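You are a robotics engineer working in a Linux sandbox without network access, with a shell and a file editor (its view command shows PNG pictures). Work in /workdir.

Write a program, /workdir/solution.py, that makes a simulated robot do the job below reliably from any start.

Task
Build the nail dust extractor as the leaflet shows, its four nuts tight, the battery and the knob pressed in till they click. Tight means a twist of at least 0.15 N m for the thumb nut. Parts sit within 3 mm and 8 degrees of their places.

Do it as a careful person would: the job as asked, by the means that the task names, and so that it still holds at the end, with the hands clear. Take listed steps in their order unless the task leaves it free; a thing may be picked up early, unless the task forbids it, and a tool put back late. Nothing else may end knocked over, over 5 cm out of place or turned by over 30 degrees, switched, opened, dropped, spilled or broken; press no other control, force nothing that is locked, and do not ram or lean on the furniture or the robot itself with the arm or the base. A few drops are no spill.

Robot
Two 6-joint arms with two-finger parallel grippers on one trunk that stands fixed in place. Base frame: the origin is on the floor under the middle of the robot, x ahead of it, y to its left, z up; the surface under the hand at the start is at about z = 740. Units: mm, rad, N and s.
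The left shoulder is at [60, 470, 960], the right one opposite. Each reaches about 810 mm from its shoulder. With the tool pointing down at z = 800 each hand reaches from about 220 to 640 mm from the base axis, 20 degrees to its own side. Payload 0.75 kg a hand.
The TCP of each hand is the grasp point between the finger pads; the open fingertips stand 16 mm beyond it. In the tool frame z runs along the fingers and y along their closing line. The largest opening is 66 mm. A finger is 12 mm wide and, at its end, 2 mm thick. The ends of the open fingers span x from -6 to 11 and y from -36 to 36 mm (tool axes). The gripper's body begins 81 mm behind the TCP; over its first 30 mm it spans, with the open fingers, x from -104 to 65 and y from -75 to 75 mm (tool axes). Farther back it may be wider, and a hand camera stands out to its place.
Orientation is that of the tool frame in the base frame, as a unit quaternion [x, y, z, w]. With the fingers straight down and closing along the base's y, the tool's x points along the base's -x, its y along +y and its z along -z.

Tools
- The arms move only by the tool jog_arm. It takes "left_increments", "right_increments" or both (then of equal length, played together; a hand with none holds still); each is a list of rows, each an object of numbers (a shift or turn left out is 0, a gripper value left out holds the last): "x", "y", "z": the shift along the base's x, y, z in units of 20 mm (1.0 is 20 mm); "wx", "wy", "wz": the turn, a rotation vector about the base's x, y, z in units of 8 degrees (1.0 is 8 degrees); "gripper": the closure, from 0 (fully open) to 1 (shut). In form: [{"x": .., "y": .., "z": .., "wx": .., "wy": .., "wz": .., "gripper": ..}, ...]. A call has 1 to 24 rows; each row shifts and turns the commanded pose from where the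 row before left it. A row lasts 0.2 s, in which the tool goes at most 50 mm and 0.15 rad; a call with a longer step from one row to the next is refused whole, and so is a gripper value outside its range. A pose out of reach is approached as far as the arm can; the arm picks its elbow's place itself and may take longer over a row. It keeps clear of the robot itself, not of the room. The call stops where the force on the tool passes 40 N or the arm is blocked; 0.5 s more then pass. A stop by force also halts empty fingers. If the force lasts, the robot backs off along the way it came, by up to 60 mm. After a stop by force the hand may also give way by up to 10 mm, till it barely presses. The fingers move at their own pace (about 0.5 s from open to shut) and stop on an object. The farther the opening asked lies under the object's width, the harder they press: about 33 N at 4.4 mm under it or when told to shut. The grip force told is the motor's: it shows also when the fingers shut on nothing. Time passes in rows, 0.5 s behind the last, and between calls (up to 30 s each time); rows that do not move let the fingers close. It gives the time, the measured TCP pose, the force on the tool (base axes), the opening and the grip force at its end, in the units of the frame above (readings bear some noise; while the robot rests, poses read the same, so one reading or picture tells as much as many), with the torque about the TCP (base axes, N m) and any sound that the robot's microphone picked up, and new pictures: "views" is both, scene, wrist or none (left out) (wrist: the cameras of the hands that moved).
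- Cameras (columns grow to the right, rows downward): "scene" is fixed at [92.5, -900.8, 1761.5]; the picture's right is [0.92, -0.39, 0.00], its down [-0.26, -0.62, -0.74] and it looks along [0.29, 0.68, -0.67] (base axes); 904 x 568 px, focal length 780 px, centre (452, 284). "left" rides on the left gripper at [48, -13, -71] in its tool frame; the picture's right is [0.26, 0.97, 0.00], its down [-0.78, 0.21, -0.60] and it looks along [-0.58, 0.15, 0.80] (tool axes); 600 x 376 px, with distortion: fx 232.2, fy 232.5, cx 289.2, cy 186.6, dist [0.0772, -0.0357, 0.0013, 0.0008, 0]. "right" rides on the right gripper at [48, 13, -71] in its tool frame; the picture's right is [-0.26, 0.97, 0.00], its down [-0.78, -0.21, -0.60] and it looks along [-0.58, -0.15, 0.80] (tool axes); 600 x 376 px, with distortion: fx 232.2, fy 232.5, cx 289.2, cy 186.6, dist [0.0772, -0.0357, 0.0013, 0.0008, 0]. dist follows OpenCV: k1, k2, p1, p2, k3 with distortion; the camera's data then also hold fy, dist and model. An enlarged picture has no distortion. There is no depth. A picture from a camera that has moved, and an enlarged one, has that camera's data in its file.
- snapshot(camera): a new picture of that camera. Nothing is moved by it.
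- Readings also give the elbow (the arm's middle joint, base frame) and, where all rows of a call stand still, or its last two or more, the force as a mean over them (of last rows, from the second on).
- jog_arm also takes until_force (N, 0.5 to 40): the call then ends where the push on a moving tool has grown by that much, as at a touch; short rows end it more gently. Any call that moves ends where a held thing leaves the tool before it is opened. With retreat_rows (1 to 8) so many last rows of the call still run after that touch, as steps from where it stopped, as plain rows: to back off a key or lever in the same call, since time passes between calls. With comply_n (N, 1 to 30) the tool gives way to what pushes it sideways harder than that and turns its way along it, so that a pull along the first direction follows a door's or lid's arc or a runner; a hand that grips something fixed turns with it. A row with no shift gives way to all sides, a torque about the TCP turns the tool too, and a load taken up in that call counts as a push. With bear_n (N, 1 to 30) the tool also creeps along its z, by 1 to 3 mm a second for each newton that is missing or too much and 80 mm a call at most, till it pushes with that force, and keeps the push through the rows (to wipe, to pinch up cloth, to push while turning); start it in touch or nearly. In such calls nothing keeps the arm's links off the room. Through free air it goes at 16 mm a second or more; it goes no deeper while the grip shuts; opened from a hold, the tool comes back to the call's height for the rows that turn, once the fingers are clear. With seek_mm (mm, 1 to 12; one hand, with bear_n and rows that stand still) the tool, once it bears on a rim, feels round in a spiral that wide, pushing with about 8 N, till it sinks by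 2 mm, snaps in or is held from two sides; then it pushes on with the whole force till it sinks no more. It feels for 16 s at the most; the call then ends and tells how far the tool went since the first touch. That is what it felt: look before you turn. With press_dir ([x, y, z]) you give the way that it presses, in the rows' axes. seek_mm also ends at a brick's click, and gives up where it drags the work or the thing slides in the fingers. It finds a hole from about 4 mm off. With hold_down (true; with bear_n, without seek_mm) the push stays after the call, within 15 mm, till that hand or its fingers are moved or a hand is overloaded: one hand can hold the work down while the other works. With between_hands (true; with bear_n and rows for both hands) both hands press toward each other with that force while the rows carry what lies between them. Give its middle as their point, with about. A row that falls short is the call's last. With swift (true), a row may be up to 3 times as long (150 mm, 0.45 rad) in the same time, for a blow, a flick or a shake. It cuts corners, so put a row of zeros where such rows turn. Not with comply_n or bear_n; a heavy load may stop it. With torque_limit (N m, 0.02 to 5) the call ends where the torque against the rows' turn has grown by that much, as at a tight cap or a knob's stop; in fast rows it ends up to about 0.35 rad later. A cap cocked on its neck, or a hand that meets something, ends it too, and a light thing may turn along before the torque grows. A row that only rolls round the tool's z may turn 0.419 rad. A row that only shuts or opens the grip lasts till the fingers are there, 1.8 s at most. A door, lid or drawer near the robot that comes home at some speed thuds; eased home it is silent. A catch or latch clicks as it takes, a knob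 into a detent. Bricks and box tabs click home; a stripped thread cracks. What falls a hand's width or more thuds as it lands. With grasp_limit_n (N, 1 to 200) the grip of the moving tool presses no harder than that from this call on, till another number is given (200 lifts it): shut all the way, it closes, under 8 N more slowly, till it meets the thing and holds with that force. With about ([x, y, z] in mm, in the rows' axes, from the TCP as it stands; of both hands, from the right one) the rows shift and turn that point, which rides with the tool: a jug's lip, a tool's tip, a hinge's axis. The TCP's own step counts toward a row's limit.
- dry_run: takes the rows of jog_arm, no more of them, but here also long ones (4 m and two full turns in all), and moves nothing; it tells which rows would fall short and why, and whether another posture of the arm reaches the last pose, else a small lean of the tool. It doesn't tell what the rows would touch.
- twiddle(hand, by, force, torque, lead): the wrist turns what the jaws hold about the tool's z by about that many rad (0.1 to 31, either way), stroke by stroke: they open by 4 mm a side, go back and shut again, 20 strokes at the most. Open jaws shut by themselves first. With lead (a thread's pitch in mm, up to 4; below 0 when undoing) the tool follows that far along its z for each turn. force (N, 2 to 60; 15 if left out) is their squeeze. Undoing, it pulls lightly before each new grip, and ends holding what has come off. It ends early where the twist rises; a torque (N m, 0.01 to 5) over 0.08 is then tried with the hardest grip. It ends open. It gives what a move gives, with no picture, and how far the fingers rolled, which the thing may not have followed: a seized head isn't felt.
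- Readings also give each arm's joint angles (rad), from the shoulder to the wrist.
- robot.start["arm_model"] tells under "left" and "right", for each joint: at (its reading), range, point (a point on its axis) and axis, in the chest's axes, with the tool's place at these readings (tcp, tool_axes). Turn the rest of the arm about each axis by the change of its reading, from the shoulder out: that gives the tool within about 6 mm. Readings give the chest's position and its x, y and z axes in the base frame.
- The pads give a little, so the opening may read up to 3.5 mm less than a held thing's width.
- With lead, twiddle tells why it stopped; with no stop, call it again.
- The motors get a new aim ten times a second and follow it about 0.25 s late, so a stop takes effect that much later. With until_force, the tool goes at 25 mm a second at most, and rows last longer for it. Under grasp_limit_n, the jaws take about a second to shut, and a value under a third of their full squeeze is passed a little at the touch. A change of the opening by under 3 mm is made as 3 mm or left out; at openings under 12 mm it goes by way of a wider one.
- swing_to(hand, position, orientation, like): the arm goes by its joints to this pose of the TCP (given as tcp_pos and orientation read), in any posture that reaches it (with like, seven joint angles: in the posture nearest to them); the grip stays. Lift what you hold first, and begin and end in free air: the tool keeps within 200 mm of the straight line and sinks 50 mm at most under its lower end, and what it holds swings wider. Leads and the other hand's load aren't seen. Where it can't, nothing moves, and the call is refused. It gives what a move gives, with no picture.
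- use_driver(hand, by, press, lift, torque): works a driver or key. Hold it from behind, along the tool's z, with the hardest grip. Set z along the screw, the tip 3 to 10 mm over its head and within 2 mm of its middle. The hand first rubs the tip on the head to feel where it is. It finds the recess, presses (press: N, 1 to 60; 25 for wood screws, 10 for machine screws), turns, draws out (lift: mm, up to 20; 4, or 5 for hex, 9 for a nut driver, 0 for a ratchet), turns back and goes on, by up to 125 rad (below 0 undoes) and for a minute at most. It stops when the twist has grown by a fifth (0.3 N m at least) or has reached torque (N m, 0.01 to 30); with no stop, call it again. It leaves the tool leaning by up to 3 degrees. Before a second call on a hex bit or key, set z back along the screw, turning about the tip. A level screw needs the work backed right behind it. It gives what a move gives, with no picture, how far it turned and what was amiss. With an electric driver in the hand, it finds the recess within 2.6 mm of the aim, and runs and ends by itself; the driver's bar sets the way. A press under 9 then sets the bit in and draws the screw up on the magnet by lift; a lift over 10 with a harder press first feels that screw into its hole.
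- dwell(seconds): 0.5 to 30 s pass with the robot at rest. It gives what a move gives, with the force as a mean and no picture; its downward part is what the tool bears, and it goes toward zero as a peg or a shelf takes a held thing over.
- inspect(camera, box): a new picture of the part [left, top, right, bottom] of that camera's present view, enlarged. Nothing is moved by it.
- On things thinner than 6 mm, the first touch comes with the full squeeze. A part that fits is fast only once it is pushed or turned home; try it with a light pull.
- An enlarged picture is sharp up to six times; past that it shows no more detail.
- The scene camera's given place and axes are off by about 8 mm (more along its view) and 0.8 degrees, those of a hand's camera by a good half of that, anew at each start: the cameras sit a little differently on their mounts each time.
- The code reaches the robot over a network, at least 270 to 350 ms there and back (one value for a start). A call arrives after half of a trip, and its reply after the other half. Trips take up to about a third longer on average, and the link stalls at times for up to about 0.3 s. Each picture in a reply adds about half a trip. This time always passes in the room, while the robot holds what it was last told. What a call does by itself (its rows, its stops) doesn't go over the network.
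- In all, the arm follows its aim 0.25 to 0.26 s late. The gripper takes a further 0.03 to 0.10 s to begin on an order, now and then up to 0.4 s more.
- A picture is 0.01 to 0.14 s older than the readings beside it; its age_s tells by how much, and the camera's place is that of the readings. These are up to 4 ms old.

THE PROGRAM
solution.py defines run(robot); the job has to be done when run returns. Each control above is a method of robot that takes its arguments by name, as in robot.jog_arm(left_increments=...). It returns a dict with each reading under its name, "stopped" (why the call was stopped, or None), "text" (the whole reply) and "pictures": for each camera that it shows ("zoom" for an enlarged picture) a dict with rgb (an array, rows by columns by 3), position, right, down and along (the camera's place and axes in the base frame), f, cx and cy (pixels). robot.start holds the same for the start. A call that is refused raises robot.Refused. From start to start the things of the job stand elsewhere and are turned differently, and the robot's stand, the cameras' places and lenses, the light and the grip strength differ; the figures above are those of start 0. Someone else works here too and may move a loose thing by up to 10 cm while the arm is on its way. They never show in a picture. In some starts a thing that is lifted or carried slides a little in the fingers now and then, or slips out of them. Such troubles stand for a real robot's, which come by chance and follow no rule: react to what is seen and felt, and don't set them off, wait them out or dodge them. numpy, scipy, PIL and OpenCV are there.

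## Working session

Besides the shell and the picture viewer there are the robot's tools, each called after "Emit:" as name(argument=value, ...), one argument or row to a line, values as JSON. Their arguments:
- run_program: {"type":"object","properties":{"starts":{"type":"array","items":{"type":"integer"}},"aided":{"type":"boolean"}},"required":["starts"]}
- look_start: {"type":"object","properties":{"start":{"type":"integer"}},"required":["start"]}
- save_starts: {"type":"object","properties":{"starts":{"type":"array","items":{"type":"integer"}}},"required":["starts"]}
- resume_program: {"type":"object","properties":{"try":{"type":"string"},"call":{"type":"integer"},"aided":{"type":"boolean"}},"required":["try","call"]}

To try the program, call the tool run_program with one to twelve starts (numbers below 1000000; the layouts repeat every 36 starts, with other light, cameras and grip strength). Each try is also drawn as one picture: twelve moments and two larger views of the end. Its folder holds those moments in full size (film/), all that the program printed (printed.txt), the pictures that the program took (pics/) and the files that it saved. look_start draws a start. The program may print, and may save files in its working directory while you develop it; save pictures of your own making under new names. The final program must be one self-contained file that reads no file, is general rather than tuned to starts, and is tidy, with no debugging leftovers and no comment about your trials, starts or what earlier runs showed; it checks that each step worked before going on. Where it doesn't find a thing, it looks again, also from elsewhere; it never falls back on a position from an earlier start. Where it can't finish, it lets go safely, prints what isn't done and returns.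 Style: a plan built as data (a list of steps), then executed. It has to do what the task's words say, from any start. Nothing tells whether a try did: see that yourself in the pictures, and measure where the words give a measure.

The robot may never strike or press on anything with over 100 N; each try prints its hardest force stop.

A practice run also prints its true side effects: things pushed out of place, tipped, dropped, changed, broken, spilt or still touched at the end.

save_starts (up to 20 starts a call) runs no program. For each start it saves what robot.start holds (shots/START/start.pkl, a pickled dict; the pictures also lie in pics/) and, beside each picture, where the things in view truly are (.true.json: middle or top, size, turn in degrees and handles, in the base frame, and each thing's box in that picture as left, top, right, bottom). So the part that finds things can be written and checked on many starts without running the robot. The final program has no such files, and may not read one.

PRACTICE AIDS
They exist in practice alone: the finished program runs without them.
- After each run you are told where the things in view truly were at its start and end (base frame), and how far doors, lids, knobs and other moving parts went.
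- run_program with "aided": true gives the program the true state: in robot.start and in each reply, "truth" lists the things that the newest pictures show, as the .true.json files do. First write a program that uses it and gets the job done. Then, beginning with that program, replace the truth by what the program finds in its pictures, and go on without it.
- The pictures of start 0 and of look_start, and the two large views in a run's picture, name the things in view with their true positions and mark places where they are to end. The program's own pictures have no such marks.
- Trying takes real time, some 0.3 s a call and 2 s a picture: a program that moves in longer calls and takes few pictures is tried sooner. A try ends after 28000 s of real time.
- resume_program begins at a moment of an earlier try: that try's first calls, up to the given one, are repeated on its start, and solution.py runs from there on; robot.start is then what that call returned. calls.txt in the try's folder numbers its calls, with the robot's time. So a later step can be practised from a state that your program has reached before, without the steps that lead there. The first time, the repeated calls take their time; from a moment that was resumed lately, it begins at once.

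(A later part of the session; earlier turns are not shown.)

```bash
cd /workdir; d=$(ls -d runs/* | tail -1); cat $d/printed.txt; ls $d/pics
```

```text
time: 0.9
left_tcp_pos: [368.2, 198.4, 1044.1]
left_orientation: [0.001, 1.0, 0.003, -0.003]
left_ft_force: [-0.4, 1.2, -1.0]
left_mean force: [-1.6, 1.2, -1.16]
left_ft_torque: [-0.02, -0.13, 0.03]
left_finger_gap: 66.1
left_grasp_force: 0.1
left_joint angles: [0.723, 0.182, 0.0, 1.391, 0.0, 1.58, 0.721]
left_elbow: [145.0, 394.9, 1243.9]
right_tcp_pos: [281.5, -69.1, 1048.6]
right_orientation: [-0.001, 1.0, -0.006, -0.003]
right_ft_force: [0.1, 0.6, 1.3]
right_mean force: [-0.04, 0.41, 0.25]
right_ft_torque: [-0.16, 0.0, -0.02]
right_finger_gap: 66.1
right_grasp_force: 0.0
right_joint angles: [1.066, 0.363, 0.0, 1.11, 0.0, 1.682, 1.063]
right_elbow: [138.9, -327.8, 1219.0]
left joints allow a turn about the tool's z of: [3.665, -2.269]
chest position: [-0.1, 0.0, 960.0]
chest axes: [[1.0, 0.0, 0.0], [0.0, 1.0, 0.0], [0.0, 0.0, 1.0]]
['stopped', 'text', 'time', 'left_tcp_pos', 'left_orientation', 'left_ft_force', 'left_mean force', 'left_ft_torque', 'left_finger_gap', 'left_grasp_force', 'left_joint angles', 'left_elbow', 'right_tcp_pos', 'right_orientation', 'right_ft_force', 'right_mean force', 'right_ft_torque', 'right_finger_gap', 'right_grasp_force', 'right_joint angles', 'right_elbow', "left joints allow a turn about the tool's z of", 'chest position', 'chest axes', 'pictures']
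z 0.9 [368.2, 198.4, 1044.1] [0.001, 1.0, 0.003, -0.003] [-0.4, 1.2, -1.0] [-0.02, -0.13, 0.03] 66.1 None
zero 2.0 [368.2, 198.4, 1044.2] [0.001, 1.0, 0.003, -0.003] [-0.8, 0.6, -1.3] [-0.02, -0.1, 0.01] 66.1 None
zero 3.1 [368.3, 198.4, 1044.2] [0.001, 1.0, 0.003, -0.003] [-1.6, 0.8, -1.3] [-0.05, -0.14, 0.0] 66.1 None
zero 4.2 [368.3, 198.4, 1044.2] [0.001, 1.0, 0.003, -0.003] [-0.7, 1.2, -0.2] [-0.01, -0.12, 0.0] 66.1 None
x+80 z-80 5.8 [444.1, 201.6, 966.6] [0.0, 1.0, 0.004, -0.005] [-9.5, 6.8, -1.8] [0.18, 0.24, -0.01] 66.1 None
dwell 7.7 [445.6, 200.7, 966.5] [0.0, 1.0, 0.002, -0.004] [-9.5, 5.1, -1.2] [0.19, 0.23, -0.02] 66.1 None
zero 8.8 [445.8, 200.6, 966.5] [0.0, 1.0, 0.002, -0.004] [-8.6, 5.2, -1.9] [0.2, 0.21, 0.03] 66.1 None
zero 9.9 [446.1, 200.6, 966.6] [0.0, 1.0, 0.002, -0.004] [-7.5, 4.3, -0.2] [0.18, 0.14, 0.01] 66.1 None
zero 11.0 [446.0, 200.6, 966.6] [0.0, 1.0, 0.002, -0.003] [-8.6, 4.7, -0.3] [0.17, 0.15, 0.01] 66.1 None
x 1 12.1 [446.2, 200.6, 966.2] [0.0, 1.0, 0.002, -0.004] [-10.1, 7.6, -2.0] [0.14, 0.12, 0.02] 66.1 None
x 1 13.2 [446.7, 200.3, 966.5] [0.0, 1.0, 0.002, -0.003] [-11.5, 6.5, -2.6] [0.04, -0.03, 0.03] 66.1 None
x 1 14.3 [448.1, 199.9, 966.5] [0.0, 1.0, 0.002, -0.003] [-9.6, 7.1, -3.0] [-0.04, -0.17, 0.04] 66.1 None
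x 1 15.3 [449.5, 199.2, 966.3] [0.0, 1.0, 0.001, -0.002] [-10.6, 7.1, -3.3] [-0.12, -0.26, 0.02] 66.1 None
x 1 16.4 [451.0, 199.6, 965.4] [0.0, 1.0, 0.001, -0.002] [-11.5, 7.6, -3.3] [-0.14, -0.26, 0.04] 66.1 None
x 1 17.5 [451.3, 199.4, 965.7] [0.0, 1.0, 0.001, -0.002] [-11.6, 7.2, -4.3] [-0.12, -0.3, 0.01] 66.1 None
x 1 18.6 [452.8, 198.6, 966.5] [0.0, 1.0, 0.001, -0.002] [-11.7, 7.4, -3.4] [-0.17, -0.25, 0.01] 66.1 None
x 1 19.7 [453.4, 198.9, 966.3] [0.001, 1.0, 0.001, -0.002] [-11.3, 6.8, -4.1] [-0.1, -0.19, 0.01] 66.1 None
x -1 20.8 [453.6, 198.9, 966.4] [0.001, 1.0, 0.001, -0.002] [-8.8, 5.6, -2.5] [-0.11, -0.23, 0.02] 66.1 None
x -1 21.8 [453.6, 198.8, 966.4] [0.0, 1.0, 0.001, -0.002] [-1.9, 1.4, 0.3] [-0.05, -0.07, 0.02] 66.1 None
x -1 22.9 [453.5, 198.9, 966.2] [0.0, 1.0, 0.001, -0.003] [3.7, -2.1, 3.0] [0.09, 0.05, 0.01] 66.1 None
x -1 24.0 [452.3, 199.9, 963.8] [0.0, 1.0, 0.002, -0.005] [5.2, -3.4, 3.2] [0.21, 0.24, 0.01] 66.1 None
x -1 25.1 [451.5, 199.9, 963.0] [0.001, 1.0, 0.004, -0.006] [6.0, -3.7, 3.3] [0.2, 0.22, 0.0] 66.1 None
x -1 26.1 [450.8, 199.8, 962.1] [0.001, 1.0, 0.004, -0.007] [7.2, -3.6, 3.7] [0.2, 0.24, -0.04] 66.1 None
x -1 27.2 [449.8, 199.7, 960.7] [0.001, 1.0, 0.004, -0.008] [7.7, -4.6, 3.0] [0.17, 0.24, -0.03] 66.1 None
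x -1 28.3 [448.9, 200.2, 958.9] [0.001, 1.0, 0.006, -0.01] [9.0, -5.9, 2.9] [0.2, 0.24, -0.04] 66.1 None
y 1 29.4 [448.2, 200.0, 958.4] [0.001, 1.0, 0.006, -0.01] [5.1, -3.1, 1.1] [0.07, 0.08, -0.03] 66.1 None
y 1 30.5 [447.7, 200.5, 957.5] [0.0, 1.0, 0.007, -0.011] [7.6, -6.7, 1.1] [0.22, 0.23, 0.01] 66.1 None
y 1 31.6 [447.7, 201.0, 956.9] [0.0, 1.0, 0.007, -0.011] [8.8, -7.0, 1.9] [0.15, 0.2, 0.01] 66.1 None
y 1 32.6 [447.8, 201.5, 956.8] [0.0, 1.0, 0.007, -0.011] [9.3, -7.8, 2.3] [0.17, 0.23, 0.02] 66.1 None
y 1 33.8 [446.8, 202.8, 954.4] [0.001, 1.0, 0.008, -0.013] [10.0, -7.4, 1.1] [0.16, 0.18, 0.04] 66.1 None
y 1 34.9 [447.6, 204.0, 954.0] [0.001, 1.0, 0.008, -0.013] [11.5, -7.3, 1.9] [0.1, 0.17, 0.0] 66.1 None
y 1 36.0 [447.6, 204.4, 954.0] [0.001, 1.0, 0.009, -0.013] [9.6, -8.4, 0.8] [0.13, 0.18, 0.04] 66.1 None
y 1 37.1 [447.6, 206.1, 953.0] [0.001, 1.0, 0.009, -0.015] [11.0, -8.8, 2.0] [0.16, 0.22, -0.01] 66.1 None
y -1 38.1 [447.5, 206.2, 952.8] [0.001, 1.0, 0.009, -0.015] [6.8, -4.6, -1.0] [0.08, 0.14, 0.01] 66.1 None
y -1 39.3 [447.5, 206.2, 953.0] [0.001, 1.0, 0.009, -0.014] [5.2, -3.6, -2.1] [0.06, 0.04, -0.01] 66.1 None
y -1 40.4 [447.3, 205.9, 953.2] [0.001, 1.0, 0.009, -0.014] [3.3, -2.0, -2.7] [0.04, 0.02, -0.01] 66.1 None
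y -1 41.5 [446.9, 205.0, 953.6] [0.001, 1.0, 0.009, -0.014] [-1.9, 2.6, -3.5] [-0.01, -0.03, -0.03] 66.1 None
y -1 42.6 [447.0, 204.8, 954.0] [0.001, 1.0, 0.008, -0.013] [-1.6, 2.0, -4.2] [-0.04, -0.08, -0.02] 66.1 None
y -1 43.6 [446.9, 203.7, 954.7] [0.001, 1.0, 0.008, -0.012] [-3.7, 2.6, -4.8] [-0.1, -0.2, 0.0] 66.1 None
y -1 44.7 [446.6, 202.5, 955.3] [0.001, 1.0, 0.007, -0.011] [-4.2, 4.0, -4.0] [-0.14, -0.22, -0.01] 66.1 None
y -1 45.8 [446.7, 201.3, 956.5] [0.0, 1.0, 0.006, -0.01] [-4.5, 3.9, -4.1] [-0.17, -0.26, -0.01] 66.1 None
z 1 46.9 [447.4, 200.7, 958.2] [0.0, 1.0, 0.005, -0.008] [-3.2, 3.0, -4.1] [-0.17, -0.28, -0.02] 66.1 None
z 1 47.9 [447.1, 200.6, 958.6] [0.0, 1.0, 0.006, -0.01] [-5.5, 4.1, -4.6] [-0.18, -0.25, -0.05] 66.1 None
z 1 49.0 [446.7, 200.4, 959.6] [0.0, 1.0, 0.006, -0.011] [-5.2, 4.3, -5.5] [-0.17, -0.28, -0.03] 66.1 None
z 1 50.1 [446.5, 200.5, 960.0] [0.0, 1.0, 0.006, -0.011] [-3.4, 2.8, -4.2] [-0.14, -0.25, 0.0] 66.1 None
z 1 51.1 [447.0, 200.1, 962.2] [0.001, 1.0, 0.006, -0.01] [-4.6, 4.3, -4.4] [-0.19, -0.26, 0.0] 66.1 None
z 1 52.2 [447.0, 200.0, 962.4] [0.001, 1.0, 0.006, -0.01] [-2.9, 1.9, -2.9] [-0.12, -0.18, 0.01] 66.1 None
z 1 53.3 [446.7, 200.5, 963.0] [0.001, 1.0, 0.006, -0.011] [-4.7, 4.0, -4.1] [-0.13, -0.26, -0.02] 66.1 None
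z 1 54.3 [446.4, 200.3, 963.4] [0.001, 1.0, 0.007, -0.011] [-4.7, 3.8, -5.3] [-0.18, -0.26, -0.01] 66.1 None
z -1 55.5 [447.0, 200.2, 964.4] [0.001, 1.0, 0.006, -0.01] [-4.3, 2.9, -2.9] [-0.09, -0.14, 0.0] 66.1 None
z -1 56.5 [447.1, 200.1, 964.6] [0.001, 1.0, 0.006, -0.009] [1.1, -0.7, 0.1] [0.11, 0.17, 0.0] 66.1 None
z -1 57.6 [447.3, 200.0, 964.7] [0.001, 1.0, 0.005, -0.009] [4.5, -2.7, 1.6] [0.18, 0.26, -0.03] 66.1 None
z -1 58.7 [447.6, 199.7, 964.4] [0.001, 1.0, 0.005, -0.009] [3.7, -2.4, 2.0] [0.15, 0.29, -0.06] 66.1 None
z -1 59.8 [448.0, 199.6, 963.9] [0.001, 1.0, 0.004, -0.008] [7.5, -4.5, 3.0] [0.2, 0.26, 0.01] 66.1 None
z -1 61.0 [448.1, 199.5, 963.5] [0.001, 1.0, 0.004, -0.007] [6.1, -4.5, 2.5] [0.19, 0.27, -0.01] 66.1 None
z -1 62.1 [448.0, 199.5, 962.8] [0.001, 1.0, 0.004, -0.007] [6.7, -5.1, 3.1] [0.14, 0.19, 0.01] 66.1 None
z -1 63.1 [448.2, 199.4, 962.5] [0.001, 1.0, 0.003, -0.006] [6.8, -4.3, 4.1] [0.13, 0.25, 0.0] 66.1 None
g.5 65.0 [448.2, 199.3, 961.6] [0.0, 1.0, 0.004, -0.004] [6.3, -3.3, 2.0] [0.13, 0.28, -0.03] 32.9 None
g.8 66.6 [448.3, 199.0, 961.1] [0.0, 1.0, 0.004, -0.004] [6.8, -5.5, 4.2] [0.23, 0.25, -0.03] 12.9 None
g1 68.4 [447.3, 198.8, 961.0] [0.0, 1.0, 0.003, -0.006] [-3.6, 2.2, -1.7] [-0.15, -0.32, -0.02] 0.0 None
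taken
1.91 times; it has an f, cx and cy of its own
{'stopped': None, 'text': 'left hand would fall short: row 1 (row 1: the arm is stretched; short by 187.0 mm and 0.0 rad; no clear posture reaches the last pose from here)', 'left hand would fall short': 'row 1 (row 1: the arm is stretched; short by 187.0 mm and 0.0 rad; no clear posture reaches the last pose from here)', 'pictures': {}}
swing 71.3 [474.8, 182.3, 894.0] [-0.001, 1.0, 0.007, -0.011] [-11.0, 7.0, -0.4] [0.14, 0.28, 0.01] 0.0 None
time: 71.3
left_tcp_pos: [474.8, 182.3, 894.0]
left_orientation: [-0.001, 1.0, 0.007, -0.011]
left_ft_force: [-11.0, 7.0, -0.4]
left_ft_torque: [0.14, 0.28, 0.01]
left_finger_gap: 0.0
left_grasp_force: 26.4
left_joint angles: [0.606, 0.607, 0.0, 1.227, 0.002, 1.332, 0.606]
left_elbow: [241.0, 345.0, 1172.0]
right_tcp_pos: [281.9, -68.9, 1048.9]
right_orientation: [-0.001, 1.0, -0.005, -0.003]
right_ft_force: [3.8, 6.5, 5.1]
right_ft_torque: [-0.23, 0.15, 0.01]
right_finger_gap: 66.1
right_grasp_force: 0.1
right_joint angles: [1.065, 0.363, 0.0, 1.112, 0.002, 1.679, 1.063]
right_elbow: [138.9, -327.8, 1219.0]
chest position: [-0.1, 0.0, 960.0]
chest axes: [[1.0, 0.0, 0.0], [0.0, 1.0, 0.0], [0.0, 0.0, 1.0]]
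000_left.json
000_left.png
000_right.json
000_right.png
000_scene.json
000_scene.png
069_left.json
069_left.png
072_left.json
072_left.png
074_left.json
074_left.png
076_left.json
076_left.png
077_zoom.json
077_zoom.png
081_left.json
081_left.png
082_scene.json
082_scene.png
```

```bash
cd /workdir; cat > dev/mont.py <<'E'
import sys,cv2,numpy as np
# mont.py out cols scale files...
out,cols,sc=sys.argv[1],int(sys.argv[2]),float(sys.argv[3])
ims=[]
for f in sys.argv[4:]:
    im=cv2.imread(f); im=cv2.resize(im,None,fx=sc,fy=sc,interpolation=cv2.INTER_AREA if sc<1 else cv2.INTER_CUBIC)
    cv2.putText(im,f.split('/')[-1][:-4],(3,14),0,.5,(0,255,255),1); ims.append(im)
h=max(i.shape[0] for i in ims); w=max(i.shape[1] for i in ims)
rows=(len(ims)+cols-1)//cols
M=np.zeros((rows*h,cols*w,3),np.uint8)
for k,i in enumerate(ims): M[k//cols*h:k//cols*h+i.shape[0],k%cols*w:k%cols*w+i.shape[1]]=i
cv2.imwrite(out,M)
E
cd runs/004_start0/pics; python3 /workdir/dev/mont.py /workdir/out/m.png 2 1 069_left.png 072_left.png 074_left.png 076_left.png 077_zoom.png 081_left.png
```

```text
(no output)
```

View /workdir/out/m.png

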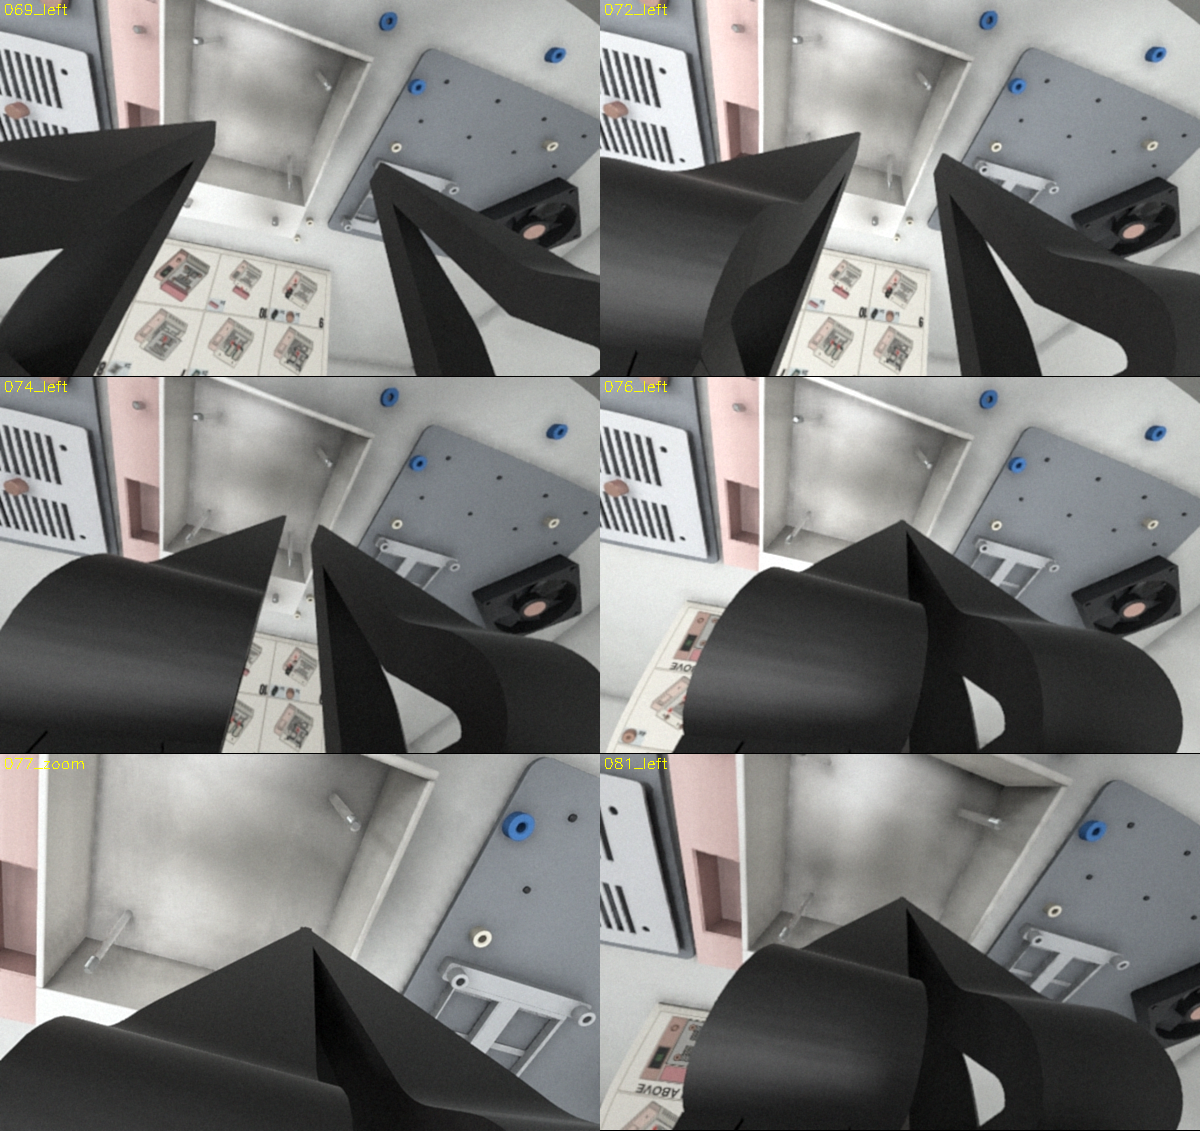

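```bash
cd /workdir; cat > dev/base0.py <<'E'
import numpy as np, pickle, cv2
from scipy.spatial.transform import Rotation as Rot
JI=[0,1,3,4,5,6]
def rv(v): return Rot.from_rotvec(v).as_matrix()
def lg(R): return Rot.from_matrix(R).as_rotvec()
def T(R,p):
    M=np.eye(4); M[:3,:3]=R; M[:3,3]=p; return M
DOWN=np.diag([-1.,1,-1])
def down(p,yaw=0,pitch=0,roll=0): return T(rv([0,0,np.radians(yaw)])@rv([0,np.radians(pitch),0])@rv([np.radians(roll),0,0])@DOWN,p)
class Kin:
    def __init__(s,m,chest):
        s.q0=np.array(m['at'])[JI]; s.pt=np.array(m['point'])[JI]+chest; a=np.array(m['axis'])[JI]; s.ax=a/np.linalg.norm(a,axis=1)[:,None]
        s.rng=np.array(m['range'])[JI]
        s.M=T(Rot.from_matrix(np.array(m['tool_axes']).T).as_matrix(),np.array(m['tcp'])+chest)
    def fk(s,q,jac=False):
        A=np.eye(4); ax=[];pt=[]
        for i in range(6):
            ax.append(A[:3,:3]@s.ax[i]); pt.append(A[:3,:3]@s.pt[i]+A[:3,3])
            R=rv(s.ax[i]*(q[i]-s.q0[i])); A=A@T(R,s.pt[i]-R@s.pt[i])
        A=A@s.M
        if not jac: return A
        ax=np.array(ax); pt=np.array(pt)
        return A,np.vstack([np.cross(ax,A[:3,3]-pt).T,ax.T])
    def ik(s,P,q):
        q=np.array(q,float)
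        for _ in range(60):
            A,J=s.fk(q,True); e=np.r_[P[:3,3]-A[:3,3],200*lg(P[:3,:3]@A[:3,:3].T)]
            if abs(e).max()<1e-3: break
            J[3:]*=200; d=np.linalg.solve(J.T@J+1*np.eye(6),J.T@e); q+=d*min(1,.3/abs(d).max())
        return q
class Arm:
    def __init__(s,robot,h):
        s.robot=robot; s.h=h; s.r=robot.start; s.k=Kin(robot.start['arm_model'][h],np.array([0,0,960.]))
        s.cmd=s.pose(); s.qc=s.k.ik(s.cmd,s.q())
    def pose(s): return T(Rot.from_quat(s.r[s.h+'_orientation']).as_matrix(),s.r[s.h+'_tcp_pos'])
    def q(s): return np.array(s.r[s.h+'_joint angles'])[JI]
    def rows(s,poses,**kw):
        rows=[]
        for P in poses:
            d=(P[:3,3]-s.cmd[:3,3])/20; w=lg(P[:3,:3]@s.cmd[:3,:3].T)/np.radians(8); s.cmd=P
            rows.append(dict(zip(('x','y','z','wx','wy','wz'),map(float,np.r_[d,w]))))
        for i in range(0,len(rows),24): s.r=s.robot.jog_arm(**{s.h+'_increments':rows[i:i+24]},**kw)
        return s.r
    def go(s,P,step=30,still=2,**kw):
        A=s.cmd; d=P[:3,3]-A[:3,3]; w=lg(P[:3,:3]@A[:3,:3].T)
        n=int(max(np.linalg.norm(d)/step,np.linalg.norm(w)/.12))+1
        return s.rows([T(rv(w*t)@A[:3,:3],A[:3,3]+d*t) for t in np.arange(1,n+1)/n]+[P]*still,**kw)
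    def grip(s,g,**kw):
        s.r=s.robot.jog_arm(**{s.h+'_increments':[{'gripper':g}]},**kw); return s.r
E
cat dev/base0.py > solution.py; cat >> solution.py <<'E'
def run(robot):
    L=[]
    for h,p in (('left',[480,100,950]),('right',[480,-250,950])):
        a=Arm(robot,h); a.go(down(p)); q0=a.k.ik(a.cmd,a.q())
        for j in range(6):
            for t in list(range(0,12,2))+list(range(12,-12,-2))+list(range(-12,13,2))+[0]:
                q=q0.copy(); q[j]+=t*(0.002 if j<3 else 0.004)
                r=a.rows([a.k.fk(q)])
                L.append(dict(h=h,j=j,qc=q,q0=q0,r={k:v for k,v in r.items() if k not in('pictures','text')}))
        a.go(down([300,p[1]*3,1050]))
    pickle.dump((robot.start['arm_model'],L),open('fric.pkl','wb'))
E
```

```text
(no output)
```

Emit:
run_program(
  starts=[0,1],
)

```text
start 0: the program ran to its end; ended at 437 s after 388 calls; force stops 0; side effects: none; picture: runs/005_start0/film.png
truly, at the start (base frame, mm): extractor housing middle [511.0, 155.0, 784.0], turned -89.0 degrees; fan damper middle [341.0, 471.0, 745.0], turned 39.0 degrees; frame spacer middle [684.0, 294.0, 745.0], turned -134.0 degrees; fan damper middle [413.0, 342.0, 753.0], turned -103.0 degrees; frame spacer middle [642.0, 302.0, 745.0], turned -24.0 degrees; fan damper middle [346.0, 161.0, 745.0], turned 131.0 degrees; frame spacer middle [424.0, 544.0, 753.0], turned -102.0 degrees; fan damper middle [370.0, 283.0, 745.0], turned 19.0 degrees; frame spacer middle [482.0, 359.0, 753.0], turned -69.0 degrees; extractor fan middle [538.0, 620.0, 760.0], turned -126.0 degrees; filter frame middle [563.0, 406.0, 759.0], turned -90.0 degrees; filter cassette middle [494.0, -249.0, 758.0], turned 118.0 degrees; filter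 cassette middle [683.0, -291.0, 755.0], turned -144.0 degrees; extractor grille middle [566.0, -67.0, 763.0], turned -88.0 degrees; wrist rest middle [355.0, -106.0, 761.0], turned -101.0 degrees; thumb nut middle [445.0, -18.0, 755.0], turned 148.0 degrees
truly, at the end (base frame, mm): extractor housing middle [511.0, 155.0, 784.0], turned -89.0 degrees; fan damper middle [341.0, 471.0, 745.0], turned 39.0 degrees; frame spacer middle [684.0, 294.0, 745.0], turned -134.0 degrees; fan damper middle [413.0, 342.0, 753.0], turned -103.0 degrees; frame spacer middle [642.0, 302.0, 745.0], turned -24.0 degrees; fan damper middle [346.0, 161.0, 745.0], turned 131.0 degrees; frame spacer middle [424.0, 544.0, 753.0], turned -102.0 degrees; fan damper middle [370.0, 283.0, 745.0], turned 19.0 degrees; frame spacer middle [482.0, 359.0, 753.0], turned -69.0 degrees; extractor fan middle [538.0, 620.0, 760.0], turned -126.0 degrees; filter frame middle [563.0, 406.0, 759.0], turned -90.0 degrees; filter cassette middle [494.0, -249.0, 758.0], turned 118.0 degrees; filter cassette middle [683.0, -291.0, 755.0], turned -144.0 degrees; extractor grille middle [566.0, -67.0, 763.0], turned -88.0 degrees; wrist rest middle [355.0, -106.0, 761.0], turned -101.0 degrees; thumb nut middle [445.0, -18.0, 755.0], turned 148.0 degrees

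start 1: the program ran to its end; ended at 426 s after 388 calls; force stops 0; side effects: none; picture: runs/005_start1/film.png
truly, at the start (base frame, mm): extractor housing middle [460.0, 0.0, 784.0], turned -90.0 degrees; fan damper middle [345.0, 295.0, 753.0], turned 14.0 degrees; fan damper middle [442.0, 131.0, 745.0], turned -18.0 degrees; frame spacer middle [331.0, 230.0, 753.0], turned -68.0 degrees; frame spacer middle [316.0, -93.0, 745.0], turned 125.0 degrees; fan damper middle [285.0, 53.0, 745.0], turned 179.0 degrees; frame spacer middle [278.0, 320.0, 745.0], turned 174.0 degrees; extractor fan middle [502.0, 357.0, 760.0], turned -90.0 degrees; filter frame middle [502.0, 213.0, 759.0], turned -90.0 degrees; filter cassette middle [599.0, -377.0, 757.0], turned 95.0 degrees; filter cassette middle [517.0, -519.0, 750.0], turned 105.0 degrees; extractor grille middle [502.0, -223.0, 763.0], turned -90.0 degrees; wrist rest middle [334.0, -447.0, 760.0], turned 10.0 degrees; thumb nut middle [290.0, 100.0, 747.0], turned -83.0 degrees; thumb nut middle [618.0, -102.0, 747.0], turned -64.0 degrees; thumb nut middle [323.0, -269.0, 755.0], turned 77.0 degrees
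truly, at the end (base frame, mm): extractor housing middle [460.0, 0.0, 784.0], turned -90.0 degrees; fan damper middle [345.0, 295.0, 753.0], turned 14.0 degrees; frame spacer middle [521.0, 486.0, 745.0], turned 115.0 degrees; fan damper middle [442.0, 131.0, 745.0], turned -18.0 degrees; frame spacer middle [331.0, 230.0, 753.0], turned -68.0 degrees; frame spacer middle [316.0, -93.0, 745.0], turned 125.0 degrees; fan damper middle [285.0, 53.0, 745.0], turned 179.0 degrees; frame spacer middle [278.0, 320.0, 745.0], turned 174.0 degrees; extractor fan middle [502.0, 357.0, 760.0], turned -90.0 degrees; filter frame middle [502.0, 213.0, 759.0], turned -90.0 degrees; filter cassette middle [599.0, -377.0, 757.0], turned 95.0 degrees; filter cassette middle [517.0, -519.0, 750.0], turned 105.0 degrees; extractor grille middle [502.0, -223.0, 763.0], turned -90.0 degrees; wrist rest middle [334.0, -447.0, 760.0], turned 10.0 degrees; thumb nut middle [290.0, 100.0, 747.0], turned -83.0 degrees; thumb nut middle [618.0, -102.0, 747.0], turned -64.0 degrees
```

```bash
cd /workdir; ls runs/*; python3 -c "import matplotlib; print(matplotlib.__version__)"; pip list 2>/dev/null | head -50; which gcc g++ cc; free -g
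```

```text
runs/003_start0:
calls.txt
film
film.png
pics
printed.txt
solution.py

runs/004_start0:
calls.txt
film
film.png
pics
printed.txt
solution.py

runs/005_start0:
calls.txt
film
film.png
fric.pkl
pics
printed.txt
solution.py

runs/005_start1:
calls.txt
film
film.png
fric.pkl
pics
printed.txt
solution.py
               total        used        free      shared  buff/cache   available
Mem:               3           0           3           0           0           3
Swap:              0           0           0Traceback (most recent call last):
  File "<string>", line 1, in <module>
    import matplotlib; print(matplotlib.__version__)
    ^^^^^^^^^^^^^^^^^
ModuleNotFoundError: No module named 'matplotlib'
which: no gcc in (/usr/local/sbin:/usr/local/bin:/usr/sbin:/usr/bin:/sbin:/bin)
which: no g++ in (/usr/local/sbin:/usr/local/bin:/usr/sbin:/usr/bin:/sbin:/bin)
which: no cc in (/usr/local/sbin:/usr/local/bin:/usr/sbin:/usr/bin:/sbin:/bin)
```

```bash
cd /workdir; cat > dev/plot.py <<'E'
import cv2,numpy as np
COL=[(200,0,0),(0,0,220),(0,150,0),(0,150,200),(150,0,150),(150,150,0),(0,0,0),(120,120,120)]
def plot(series,title='',w=400,h=260,line=True):
    im=np.full((h,w,3),255,np.uint8)
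    X=np.concatenate([np.asarray(s[0],float) for s in series]);Y=np.concatenate([np.asarray(s[1],float) for s in series])
    x0,x1,y0,y1=X.min(),X.max()+1e-9,Y.min(),Y.max()+1e-9
    f=lambda x,y:(int(40+(x-x0)/(x1-x0)*(w-50)),int(h-20-(y-y0)/(y1-y0)*(h-40)))
    if y0<0<y1: cv2.line(im,f(x0,0),f(x1,0),(200,200,200))
    if x0<0<x1: cv2.line(im,f(0,y0),f(0,y1),(200,200,200))
    for k,s in enumerate(series):
        P=[f(x,y) for x,y in zip(s[0],s[1])]
        for i,p in enumerate(P):
            cv2.circle(im,p,2,COL[k%8],-1)
            if i and line: cv2.line(im,P[i-1],p,COL[k%8])
    for t,p in ((f'{y1:.3g}',(0,24)),(f'{y0:.3g}',(0,h-20)),(f'{x0:.3g}',(35,h-5)),(f'{x1:.3g}',(w-45,h-5)),(title,(60,12))): cv2.putText(im,t,p,0,.4,(0,0,0))
    return im
def grid(ims,cols,fn=None):
    h=max(i.shape[0] for i in ims); w=max(i.shape[1] for i in ims)
    M=np.zeros(((len(ims)+cols-1)//cols*h,cols*w,3),np.uint8)
    for k,i in enumerate(ims): M[k//cols*h:k//cols*h+i.shape[0],k%cols*w:k%cols*w+i.shape[1]]=i
    if fn: cv2.imwrite(fn,M)
    return M
E
cat > dev/fr.py <<'E'
import sys; sys.path.insert(0,'dev')
from base0 import *; from plot import *
np.set_printoptions(suppress=True,precision=2,linewidth=200)
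S=[[] for _ in range(6)]
for st in (0,1):
    m,L=pickle.load(open(f'runs/005_start{st}/fric.pkl','rb'))
    for h in ('left','right'):
        k=Kin(m[h],np.array([0,0,960.])); E=[]
        for j in range(6):
            l=[x for x in L if x['h']==h and x['j']==j]
            q=np.array([np.array(x['r'][h+'_joint angles'])[JI] for x in l]); qc=np.array([x['qc'] for x in l])
            S[j].append((1000*(qc[:,j]-l[0]['q0'][j]),1000*(q[:,j]-l[0]['q0'][j])))
            E+=[k.fk(a)[:3,3]-x['r'][h+'_tcp_pos'] for a,x in zip(q,l)]
        print(st,h,np.mean(E,0),np.std(E,0),l[0]['q0'])
grid([plot(s,f'j{j}') for j,s in enumerate(S)],3,'out/m.png')
E
python3 dev/fr.py
```

```text
0 left [-0.05 -0.09 -0.08] [0.21 0.2  0.41] [0.72 0.83 0.64 0.   1.67 0.72]
0 right [ 0.11 -0.15  0.08] [0.25 0.33 0.41] [0.48 0.43 1.33 0.   1.38 0.48]
1 left [-0.1  -0.12  0.01] [0.32 0.39 0.41] [0.72 0.83 0.64 0.   1.67 0.72]
1 right [-0.05  0.07  0.05] [0.22 0.25 0.27] [0.48 0.43 1.33 0.   1.38 0.48]
```

View /workdir/out/m.png

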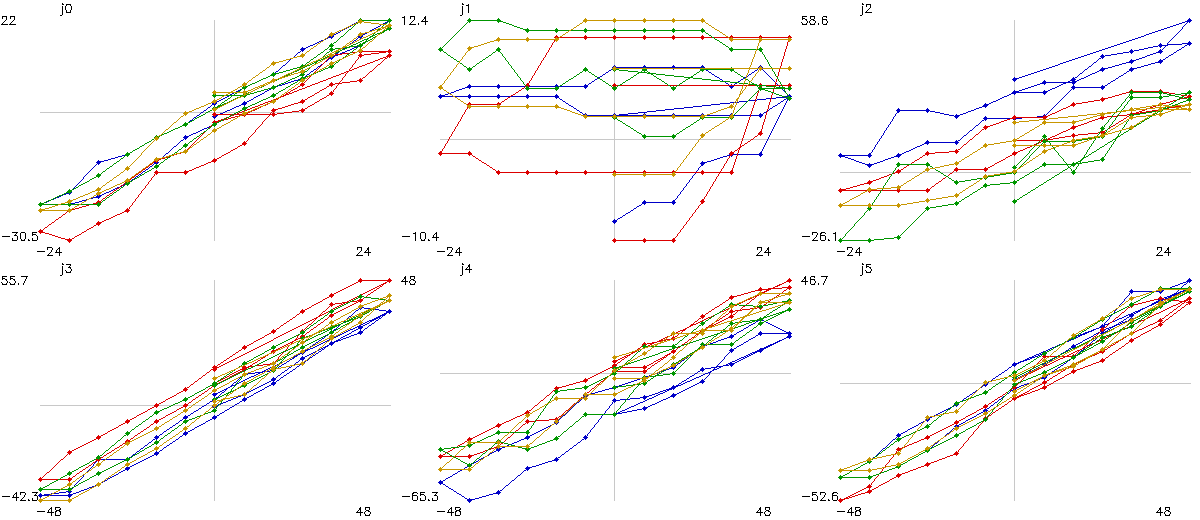

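```bash
cd /workdir; cat > dev/fr2.py <<'E'
import sys; sys.path.insert(0,'dev')
from base0 import *
np.set_printoptions(suppress=True,precision=1,linewidth=200)
m,L=pickle.load(open(f'runs/005_start0/fric.pkl','rb'))
h='left';k=Kin(m[h],np.array([0,0,960.]))
for x in [x for x in L if x['h']==h][26:98]:
    r=x['r'];q=np.array(r[h+'_joint angles'])[JI]; A,J=k.fk(q,True)
    tau=J.T@np.r_[np.array(r[h+'_ft_force'])/1000,r[h+'_ft_torque']]
    print(x['j'],int(round(1000*(x['qc']-x['q0'])[x['j']])),np.round(1000*(q-x['q0'])).astype(int),np.array(r[h+'_tcp_pos'])-k.fk(x['qc'])[:3,3],tau,round(r['time'],1))
E
python3 dev/fr2.py
```

```text
0 8 [  4  -8  22   2 -12   2] [ 0.2  2.1 -2.3] [0.6 0.6 1.5 0.1 1.3 0. ] 31.8
0 12 [  8  -8  22   2 -12   2] [ 0.5  2.3 -2.5] [-0.4  0.8  1.8 -0.2  1.6  0. ] 32.9
0 16 [ 13  -8  22   2 -12   2] [ 0.6  2.4 -2.2] [-0.1  0.7  1.7 -0.1  1.5 -0. ] 34.0
0 20 [ 16  -6  22   2 -12   2] [ 0.5  2.3 -2.5] [ 0.3  0.6  1.7  0.   1.6 -0. ] 35.1
0 24 [ 20  -6  21   2 -12   2] [ 0.7  2.4 -2.5] [-0.6 -0.   0.8 -0.3  0.9  0. ] 36.1
0 0 [  1  -8  24   3 -12   0] [-1.6  0.2 -2.7] [0.2 1.8 3.4 0.1 2.8 0. ] 37.2
1 0 [  1  -8  22   3 -12   0] [-1.4  0.3 -2.7] [-0.1  1.9  3.1 -0.1  2.4  0. ] 38.4
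1 4 [  1  -6  21  -2 -12   0] [-0.8  0.8 -0.4] [-0.5 -1.7 -1.5 -0.1 -0.6 -0. ] 39.5
1 8 [  1  -6  26  -2 -18   0] [-0.5  0.7  0.1] [-0.1 -2.  -2.1  0.  -1.2 -0. ] 40.6
1 12 [  1  -2  24  -2 -12   0] [-0.9  1.2  0.5] [ 0.1  2.9  4.9  0.1  3.9 -0. ] 41.8
1 16 [  1  -1  26  -2 -16   0] [-0.5  0.7  2.3] [-0.  -2.1 -1.7  0.  -0.6 -0. ] 42.8
1 20 [  1  -1  35   0 -19   0] [-1.5  0.8  1.4] [-0.3 -2.2 -2.1 -0.2 -1.   0. ] 43.9
1 24 [  1   5  35   0 -18   0] [-1.6  1.1  1.1] [-0.6  2.4  4.7 -0.1  3.9 -0. ] 45.2
1 20 [  1   8  29   0 -16   0] [-1.5  0.8 -1.4] [-0.3 -2.3 -2.4 -0.2 -1.2 -0. ] 46.2
1 16 [ 1  6 21  0 -9  0] [-1.   0.7 -0.3] [-0.3  2.6  4.7 -0.2  3.8 -0. ] 47.3
1 12 [  1   8  29   0 -19   0] [-1.2  0.6 -6.4] [-0.4 -1.5 -2.7 -0.1 -2.1  0. ] 48.6
1 8 [  1   8  24   0 -12   0] [-1.4  0.8 -6.3] [0.4 2.6 4.  0.1 3.  0. ] 49.7
1 4 [  1   8  26  -2 -16   0] [ -1.3   0.9 -10. ] [-0.2 -2.  -3.5 -0.  -2.7  0. ] 50.8
1 0 [  1   8  29  -2 -18   0] [ -1.3   0.9 -12.7] [ 0.4 -0.5 -1.6  0.2 -1.6 -0. ] 51.9
1 -4 [ 1  6 17 -2 -7  0] [ -1.3   0.9 -10.7] [-0.   2.7  3.3  0.   2.1  0. ] 53.0
1 -8 [ 1  6 15  2 -5  0] [ -1.7   0.4 -12.6] [ 0.1  1.4  0.9 -0.   0.1  0. ] 54.0
1 -12 [  1   6  21  -2 -11   0] [ -1.3   0.9 -16.5] [ 0.1  0.7 -0.8 -0.  -1.4  0. ] 55.1
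1 -16 [  1   6  22   0 -11   0] [ -1.6   1.  -18.5] [0.2 2.8 2.1 0.  0.6 0. ] 56.2
1 -20 [  1   6  26   0 -16   0] [ -1.6   0.7 -21.7] [-0.3  0.5 -1.5 -0.1 -2.1  0. ] 57.3
1 -24 [ 1  5 21  0 -9  0] [ -1.6   0.9 -21.9] [-0.1  2.6  1.7 -0.   0.3 -0.1] 58.4
1 -20 [ 1  5 19  0 -9  0] [ -1.5   0.8 -19.2] [ 0.1 -1.  -3.4  0.  -3.3 -0. ] 59.4
1 -16 [  1   5  31   0 -19   0] [ -1.3   0.6 -20.4] [ 0.4 -2.2 -5.1  0.2 -4.5  0. ] 60.5
1 -12 [  1   5  33   0 -21   0] [ -1.4   0.7 -17.9] [ 0.5  1.8  0.7  0.1 -0.4  0. ] 61.6
1 -8 [  1   5  33   0 -23   0] [ -1.2   0.5 -16.2] [ 0.1 -2.  -4.4 -0.  -3.8  0. ] 62.7
1 -4 [  1   3  29  -2 -18   0] [ -1.2   1.  -12.3] [ 0.2  2.4  2.4  0.1  1.2 -0. ] 63.8
1 0 [  1   3  28  -2 -18   0] [-1.   0.7 -9.7] [-0.2 -1.1 -2.2 -0.  -1.8  0. ] 64.8
1 4 [  1   3  29  -2 -18   0] [-1.   0.7 -7.6] [ 0.3 -1.  -2.   0.1 -1.7 -0. ] 65.9
1 8 [  1   3  36  -2 -23   0] [-1.6  1.1 -7.4] [-0.   2.1  3.1 -0.   2.2 -0. ] 67.1
1 12 [  1   3  31  -2 -19   0] [-1.3  1.1 -3.9] [ 0.1 -0.7 -0.5  0.1 -0.  -0. ] 68.2
1 16 [  1   3  36   0 -23   0] [-1.2  0.9 -2.9] [ 0.2  1.4  2.4  0.   1.9 -0. ] 69.3
1 20 [  1   3  40   0 -25   0] [-1.5  1.1 -2. ] [ 0.1  2.5  4.4 -0.   3.5  0. ] 70.5
1 24 [  1   5  42   0 -26   0] [-1.3  1.1 -0.7] [ 0.5 -2.4 -2.3  0.1 -1.   0. ] 71.6
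1 0 [  1   3  31  -2 -16   0] [ -1.6   1.4 -10.7] [0.  2.9 3.3 0.  1.9 0. ] 72.7
2 0 [  1   3  31  -2 -16   0] [ -1.6   1.3 -10.3] [0.1 2.2 2.9 0.1 1.9 0. ] 73.8
2 4 [  1   5  31  -2 -16   0] [-1.2  0.9 -9.7] [-0.3 -2.2 -3.6 -0.  -2.7 -0.1] 74.9
2 8 [  1   3  36  -2 -14   0] [-1.9  1.3 -9.6] [ 0.7  2.2  3.3  0.3  2.3 -0. ] 76.2
2 12 [  1   5  45  -2 -18   0] [ -1.9   1.2 -11.5] [ 0.1 -2.1 -3.8  0.  -3.   0. ] 77.3
2 16 [  1   5  47  -2 -23   0] [ -1.1   0.4 -11.1] [-0.2 -2.  -3.6 -0.  -2.8 -0. ] 78.3
2 20 [  1   3  49  -2 -18   0] [ -1.5   1.  -10. ] [0.3 2.3 3.1 0.1 2.  0. ] 79.4
2 24 [  1   3  50  -2 -16   0] [-1.2  0.8 -9.6] [-0.5 -2.5 -4.  -0.2 -3.  -0. ] 80.5
2 20 [  1   3  43  -2 -14   0] [-1.2  0.6 -8.1] [-0.2  2.6  3.6 -0.1  2.5 -0. ] 81.7
2 16 [  1   3  40  -2 -11   0] [-1.7  1.3 -7.9] [-0.   2.2  3.6  0.   2.7 -0. ] 82.8
2 12 [ 1  3 33 -2 -7  0] [-1.6  1.4 -6.6] [ 0.1  0.6  1.4  0.1  1.3 -0. ] 83.8
2 8 [  1   3  33   0 -14   0] [-1.6  0.4 -8. ] [ 0.  -0.3 -1.2 -0.  -1.2 -0. ] 84.9
2 4 [ 1  1 22  0 -9  0] [-1.3  0.5 -5.6] [ 0.2  2.5  3.9 -0.   2.9  0. ] 86.0
2 0 [ 1  1 21  0 -9  0] [-1.7  0.9 -6.6] [ 0.   1.4  2.1  0.   1.6 -0. ] 87.0
2 -4 [ 1  1 21  0 -9  0] [-1.8  1.3 -7.7] [-0.4  0.5  0.6 -0.1  0.5 -0. ] 88.2
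2 -8 [ 1  1 12  0 -7  0] [-1.6  0.9 -6.4] [-0.2  2.5  3.7 -0.1  2.8 -0. ] 89.2
2 -12 [ 1  1 12 -2 -9  0] [-1.7  1.2 -7.4] [-0.3  0.9  0.9 -0.1  0.7 -0. ] 90.3
2 -16 [ 1  1  7 -2 -9  0] [-1.6  1.3 -6.6] [0.  2.5 3.9 0.1 3.1 0. ] 91.4
2 -20 [  1   1   3   2 -14   0] [-1.2 -0.  -7.5] [ 0.3 -2.1 -3.1  0.1 -2.3  0.1] 92.6
2 -24 [  1   1   7   2 -16   0] [-1.8  0.6 -9.1] [-0.   2.3  3.2 -0.1  2.2  0. ] 93.6
2 -20 [  1   1   7   2 -16   0] [-1.2  0.2 -7.7] [-0.   0.7  0.6 -0.1  0.3  0. ] 94.7
2 -16 [  1   1  24   2 -23   0] [ -2.    1.1 -12.7] [ 0.1 -1.  -2.4  0.  -2.2 -0. ] 96.0
2 -12 [  1   1  24   0 -23   0] [ -1.3   0.9 -11.3] [ 0.   1.2  1.1  0.1  0.5 -0. ] 97.1
2 -8 [  1   1  22   0 -16   0] [-1.5  0.9 -9. ] [-0.4  2.6  3.5 -0.1  2.4  0. ] 98.2
2 -4 [  1   1  26   0 -18   0] [-1.4  0.7 -9.4] [ 0.1 -1.8 -3.5  0.1 -2.9  0. ] 99.3
2 0 [  1   1  31   0 -19   0] [-1.3  0.8 -9.6] [ 0.3  1.4  2.   0.1  1.3 -0. ] 100.4
2 4 [  1   1  35   0 -19   0] [-1.3  0.7 -9.5] [ 0.2 -2.4 -3.7  0.1 -2.7 -0. ] 101.5
2 8 [  1   1  35   0 -18   0] [-1.1  0.5 -8.4] [-0.1 -0.1 -0.5 -0.  -0.5  0. ] 102.6
2 12 [  1   1  40   0 -19   0] [-1.   0.5 -8.5] [-0.1 -0.9 -1.4 -0.  -1.1  0. ] 103.8
2 16 [  1   1  43   0 -19   0] [-0.7  0.5 -8.3] [-0.1 -1.6 -2.3 -0.  -1.6 -0. ] 104.8
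2 20 [  1   1  47   0 -19   0] [-0.7  0.5 -8.3] [-0.2 -1.4 -2.5 -0.  -2.   0. ] 105.9
2 24 [  1   1  59   0 -23   0] [ -1.5   1.2 -10.9] [-0.1  1.6  1.9 -0.   1.1  0. ] 107.0
2 0 [  1   1  36   0 -19   0] [ -1.9   1.4 -10.6] [-0.2  3.   3.7 -0.1  2.3 -0. ] 108.1
3 0 [  1  -1  33   0 -18   0] [-1.7  1.4 -9.4] [0.5 3.2 3.8 0.2 2.3 0. ] 109.2
3 8 [  1  -1  22   5 -11   0] [-0.7  1.3 -6.2] [-0.4 -0.1  0.1 -0.2  0.2 -0. ] 110.2
```

```bash
cd /workdir; cat dev/base0.py > solution.py; cat >> solution.py <<'E'
def run(robot):
    np.set_printoptions(suppress=True,precision=1,linewidth=200)
    h='left'; a=Arm(robot,h)
    a.r=robot.swing_to(hand=h,position=[480,100,900],orientation=[0,1,0,0]); a.cmd=down([480,100,900])
    def show(t):
        P=a.pose(); print(t,a.r['time'],P[:3,3]-a.cmd[:3,3],1000*lg(P[:3,:3]@a.cmd[:3,:3].T),np.array(a.r[h+'_ft_force']))
    def series(tag):
        show(tag)
        for i in range(3): a.r=robot.dwell(seconds=.5); show('  dwell')
        for i in range(2): a.rows([a.cmd]); show('  zero')
        a.rows([a.cmd]*15); show('  zero15')
        for i in range(4): a.rows([T(np.eye(3),[.05*(-1)**i,0,0])@a.cmd]); show('  tiny')
        for i in range(4): a.rows([T(rv([0,0,1e-3*(-1)**i])@a.cmd[:3,:3],a.cmd[:3,3])]); show('  tinyrot')
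    series('swing')
    a.go(down([480,100,860]),still=0); series('down')
    a.go(down([480,100,900]),still=0); series('up')
    a.go(down([400,400,830]),still=0); series('side')
E
```

```text
(no output)
```

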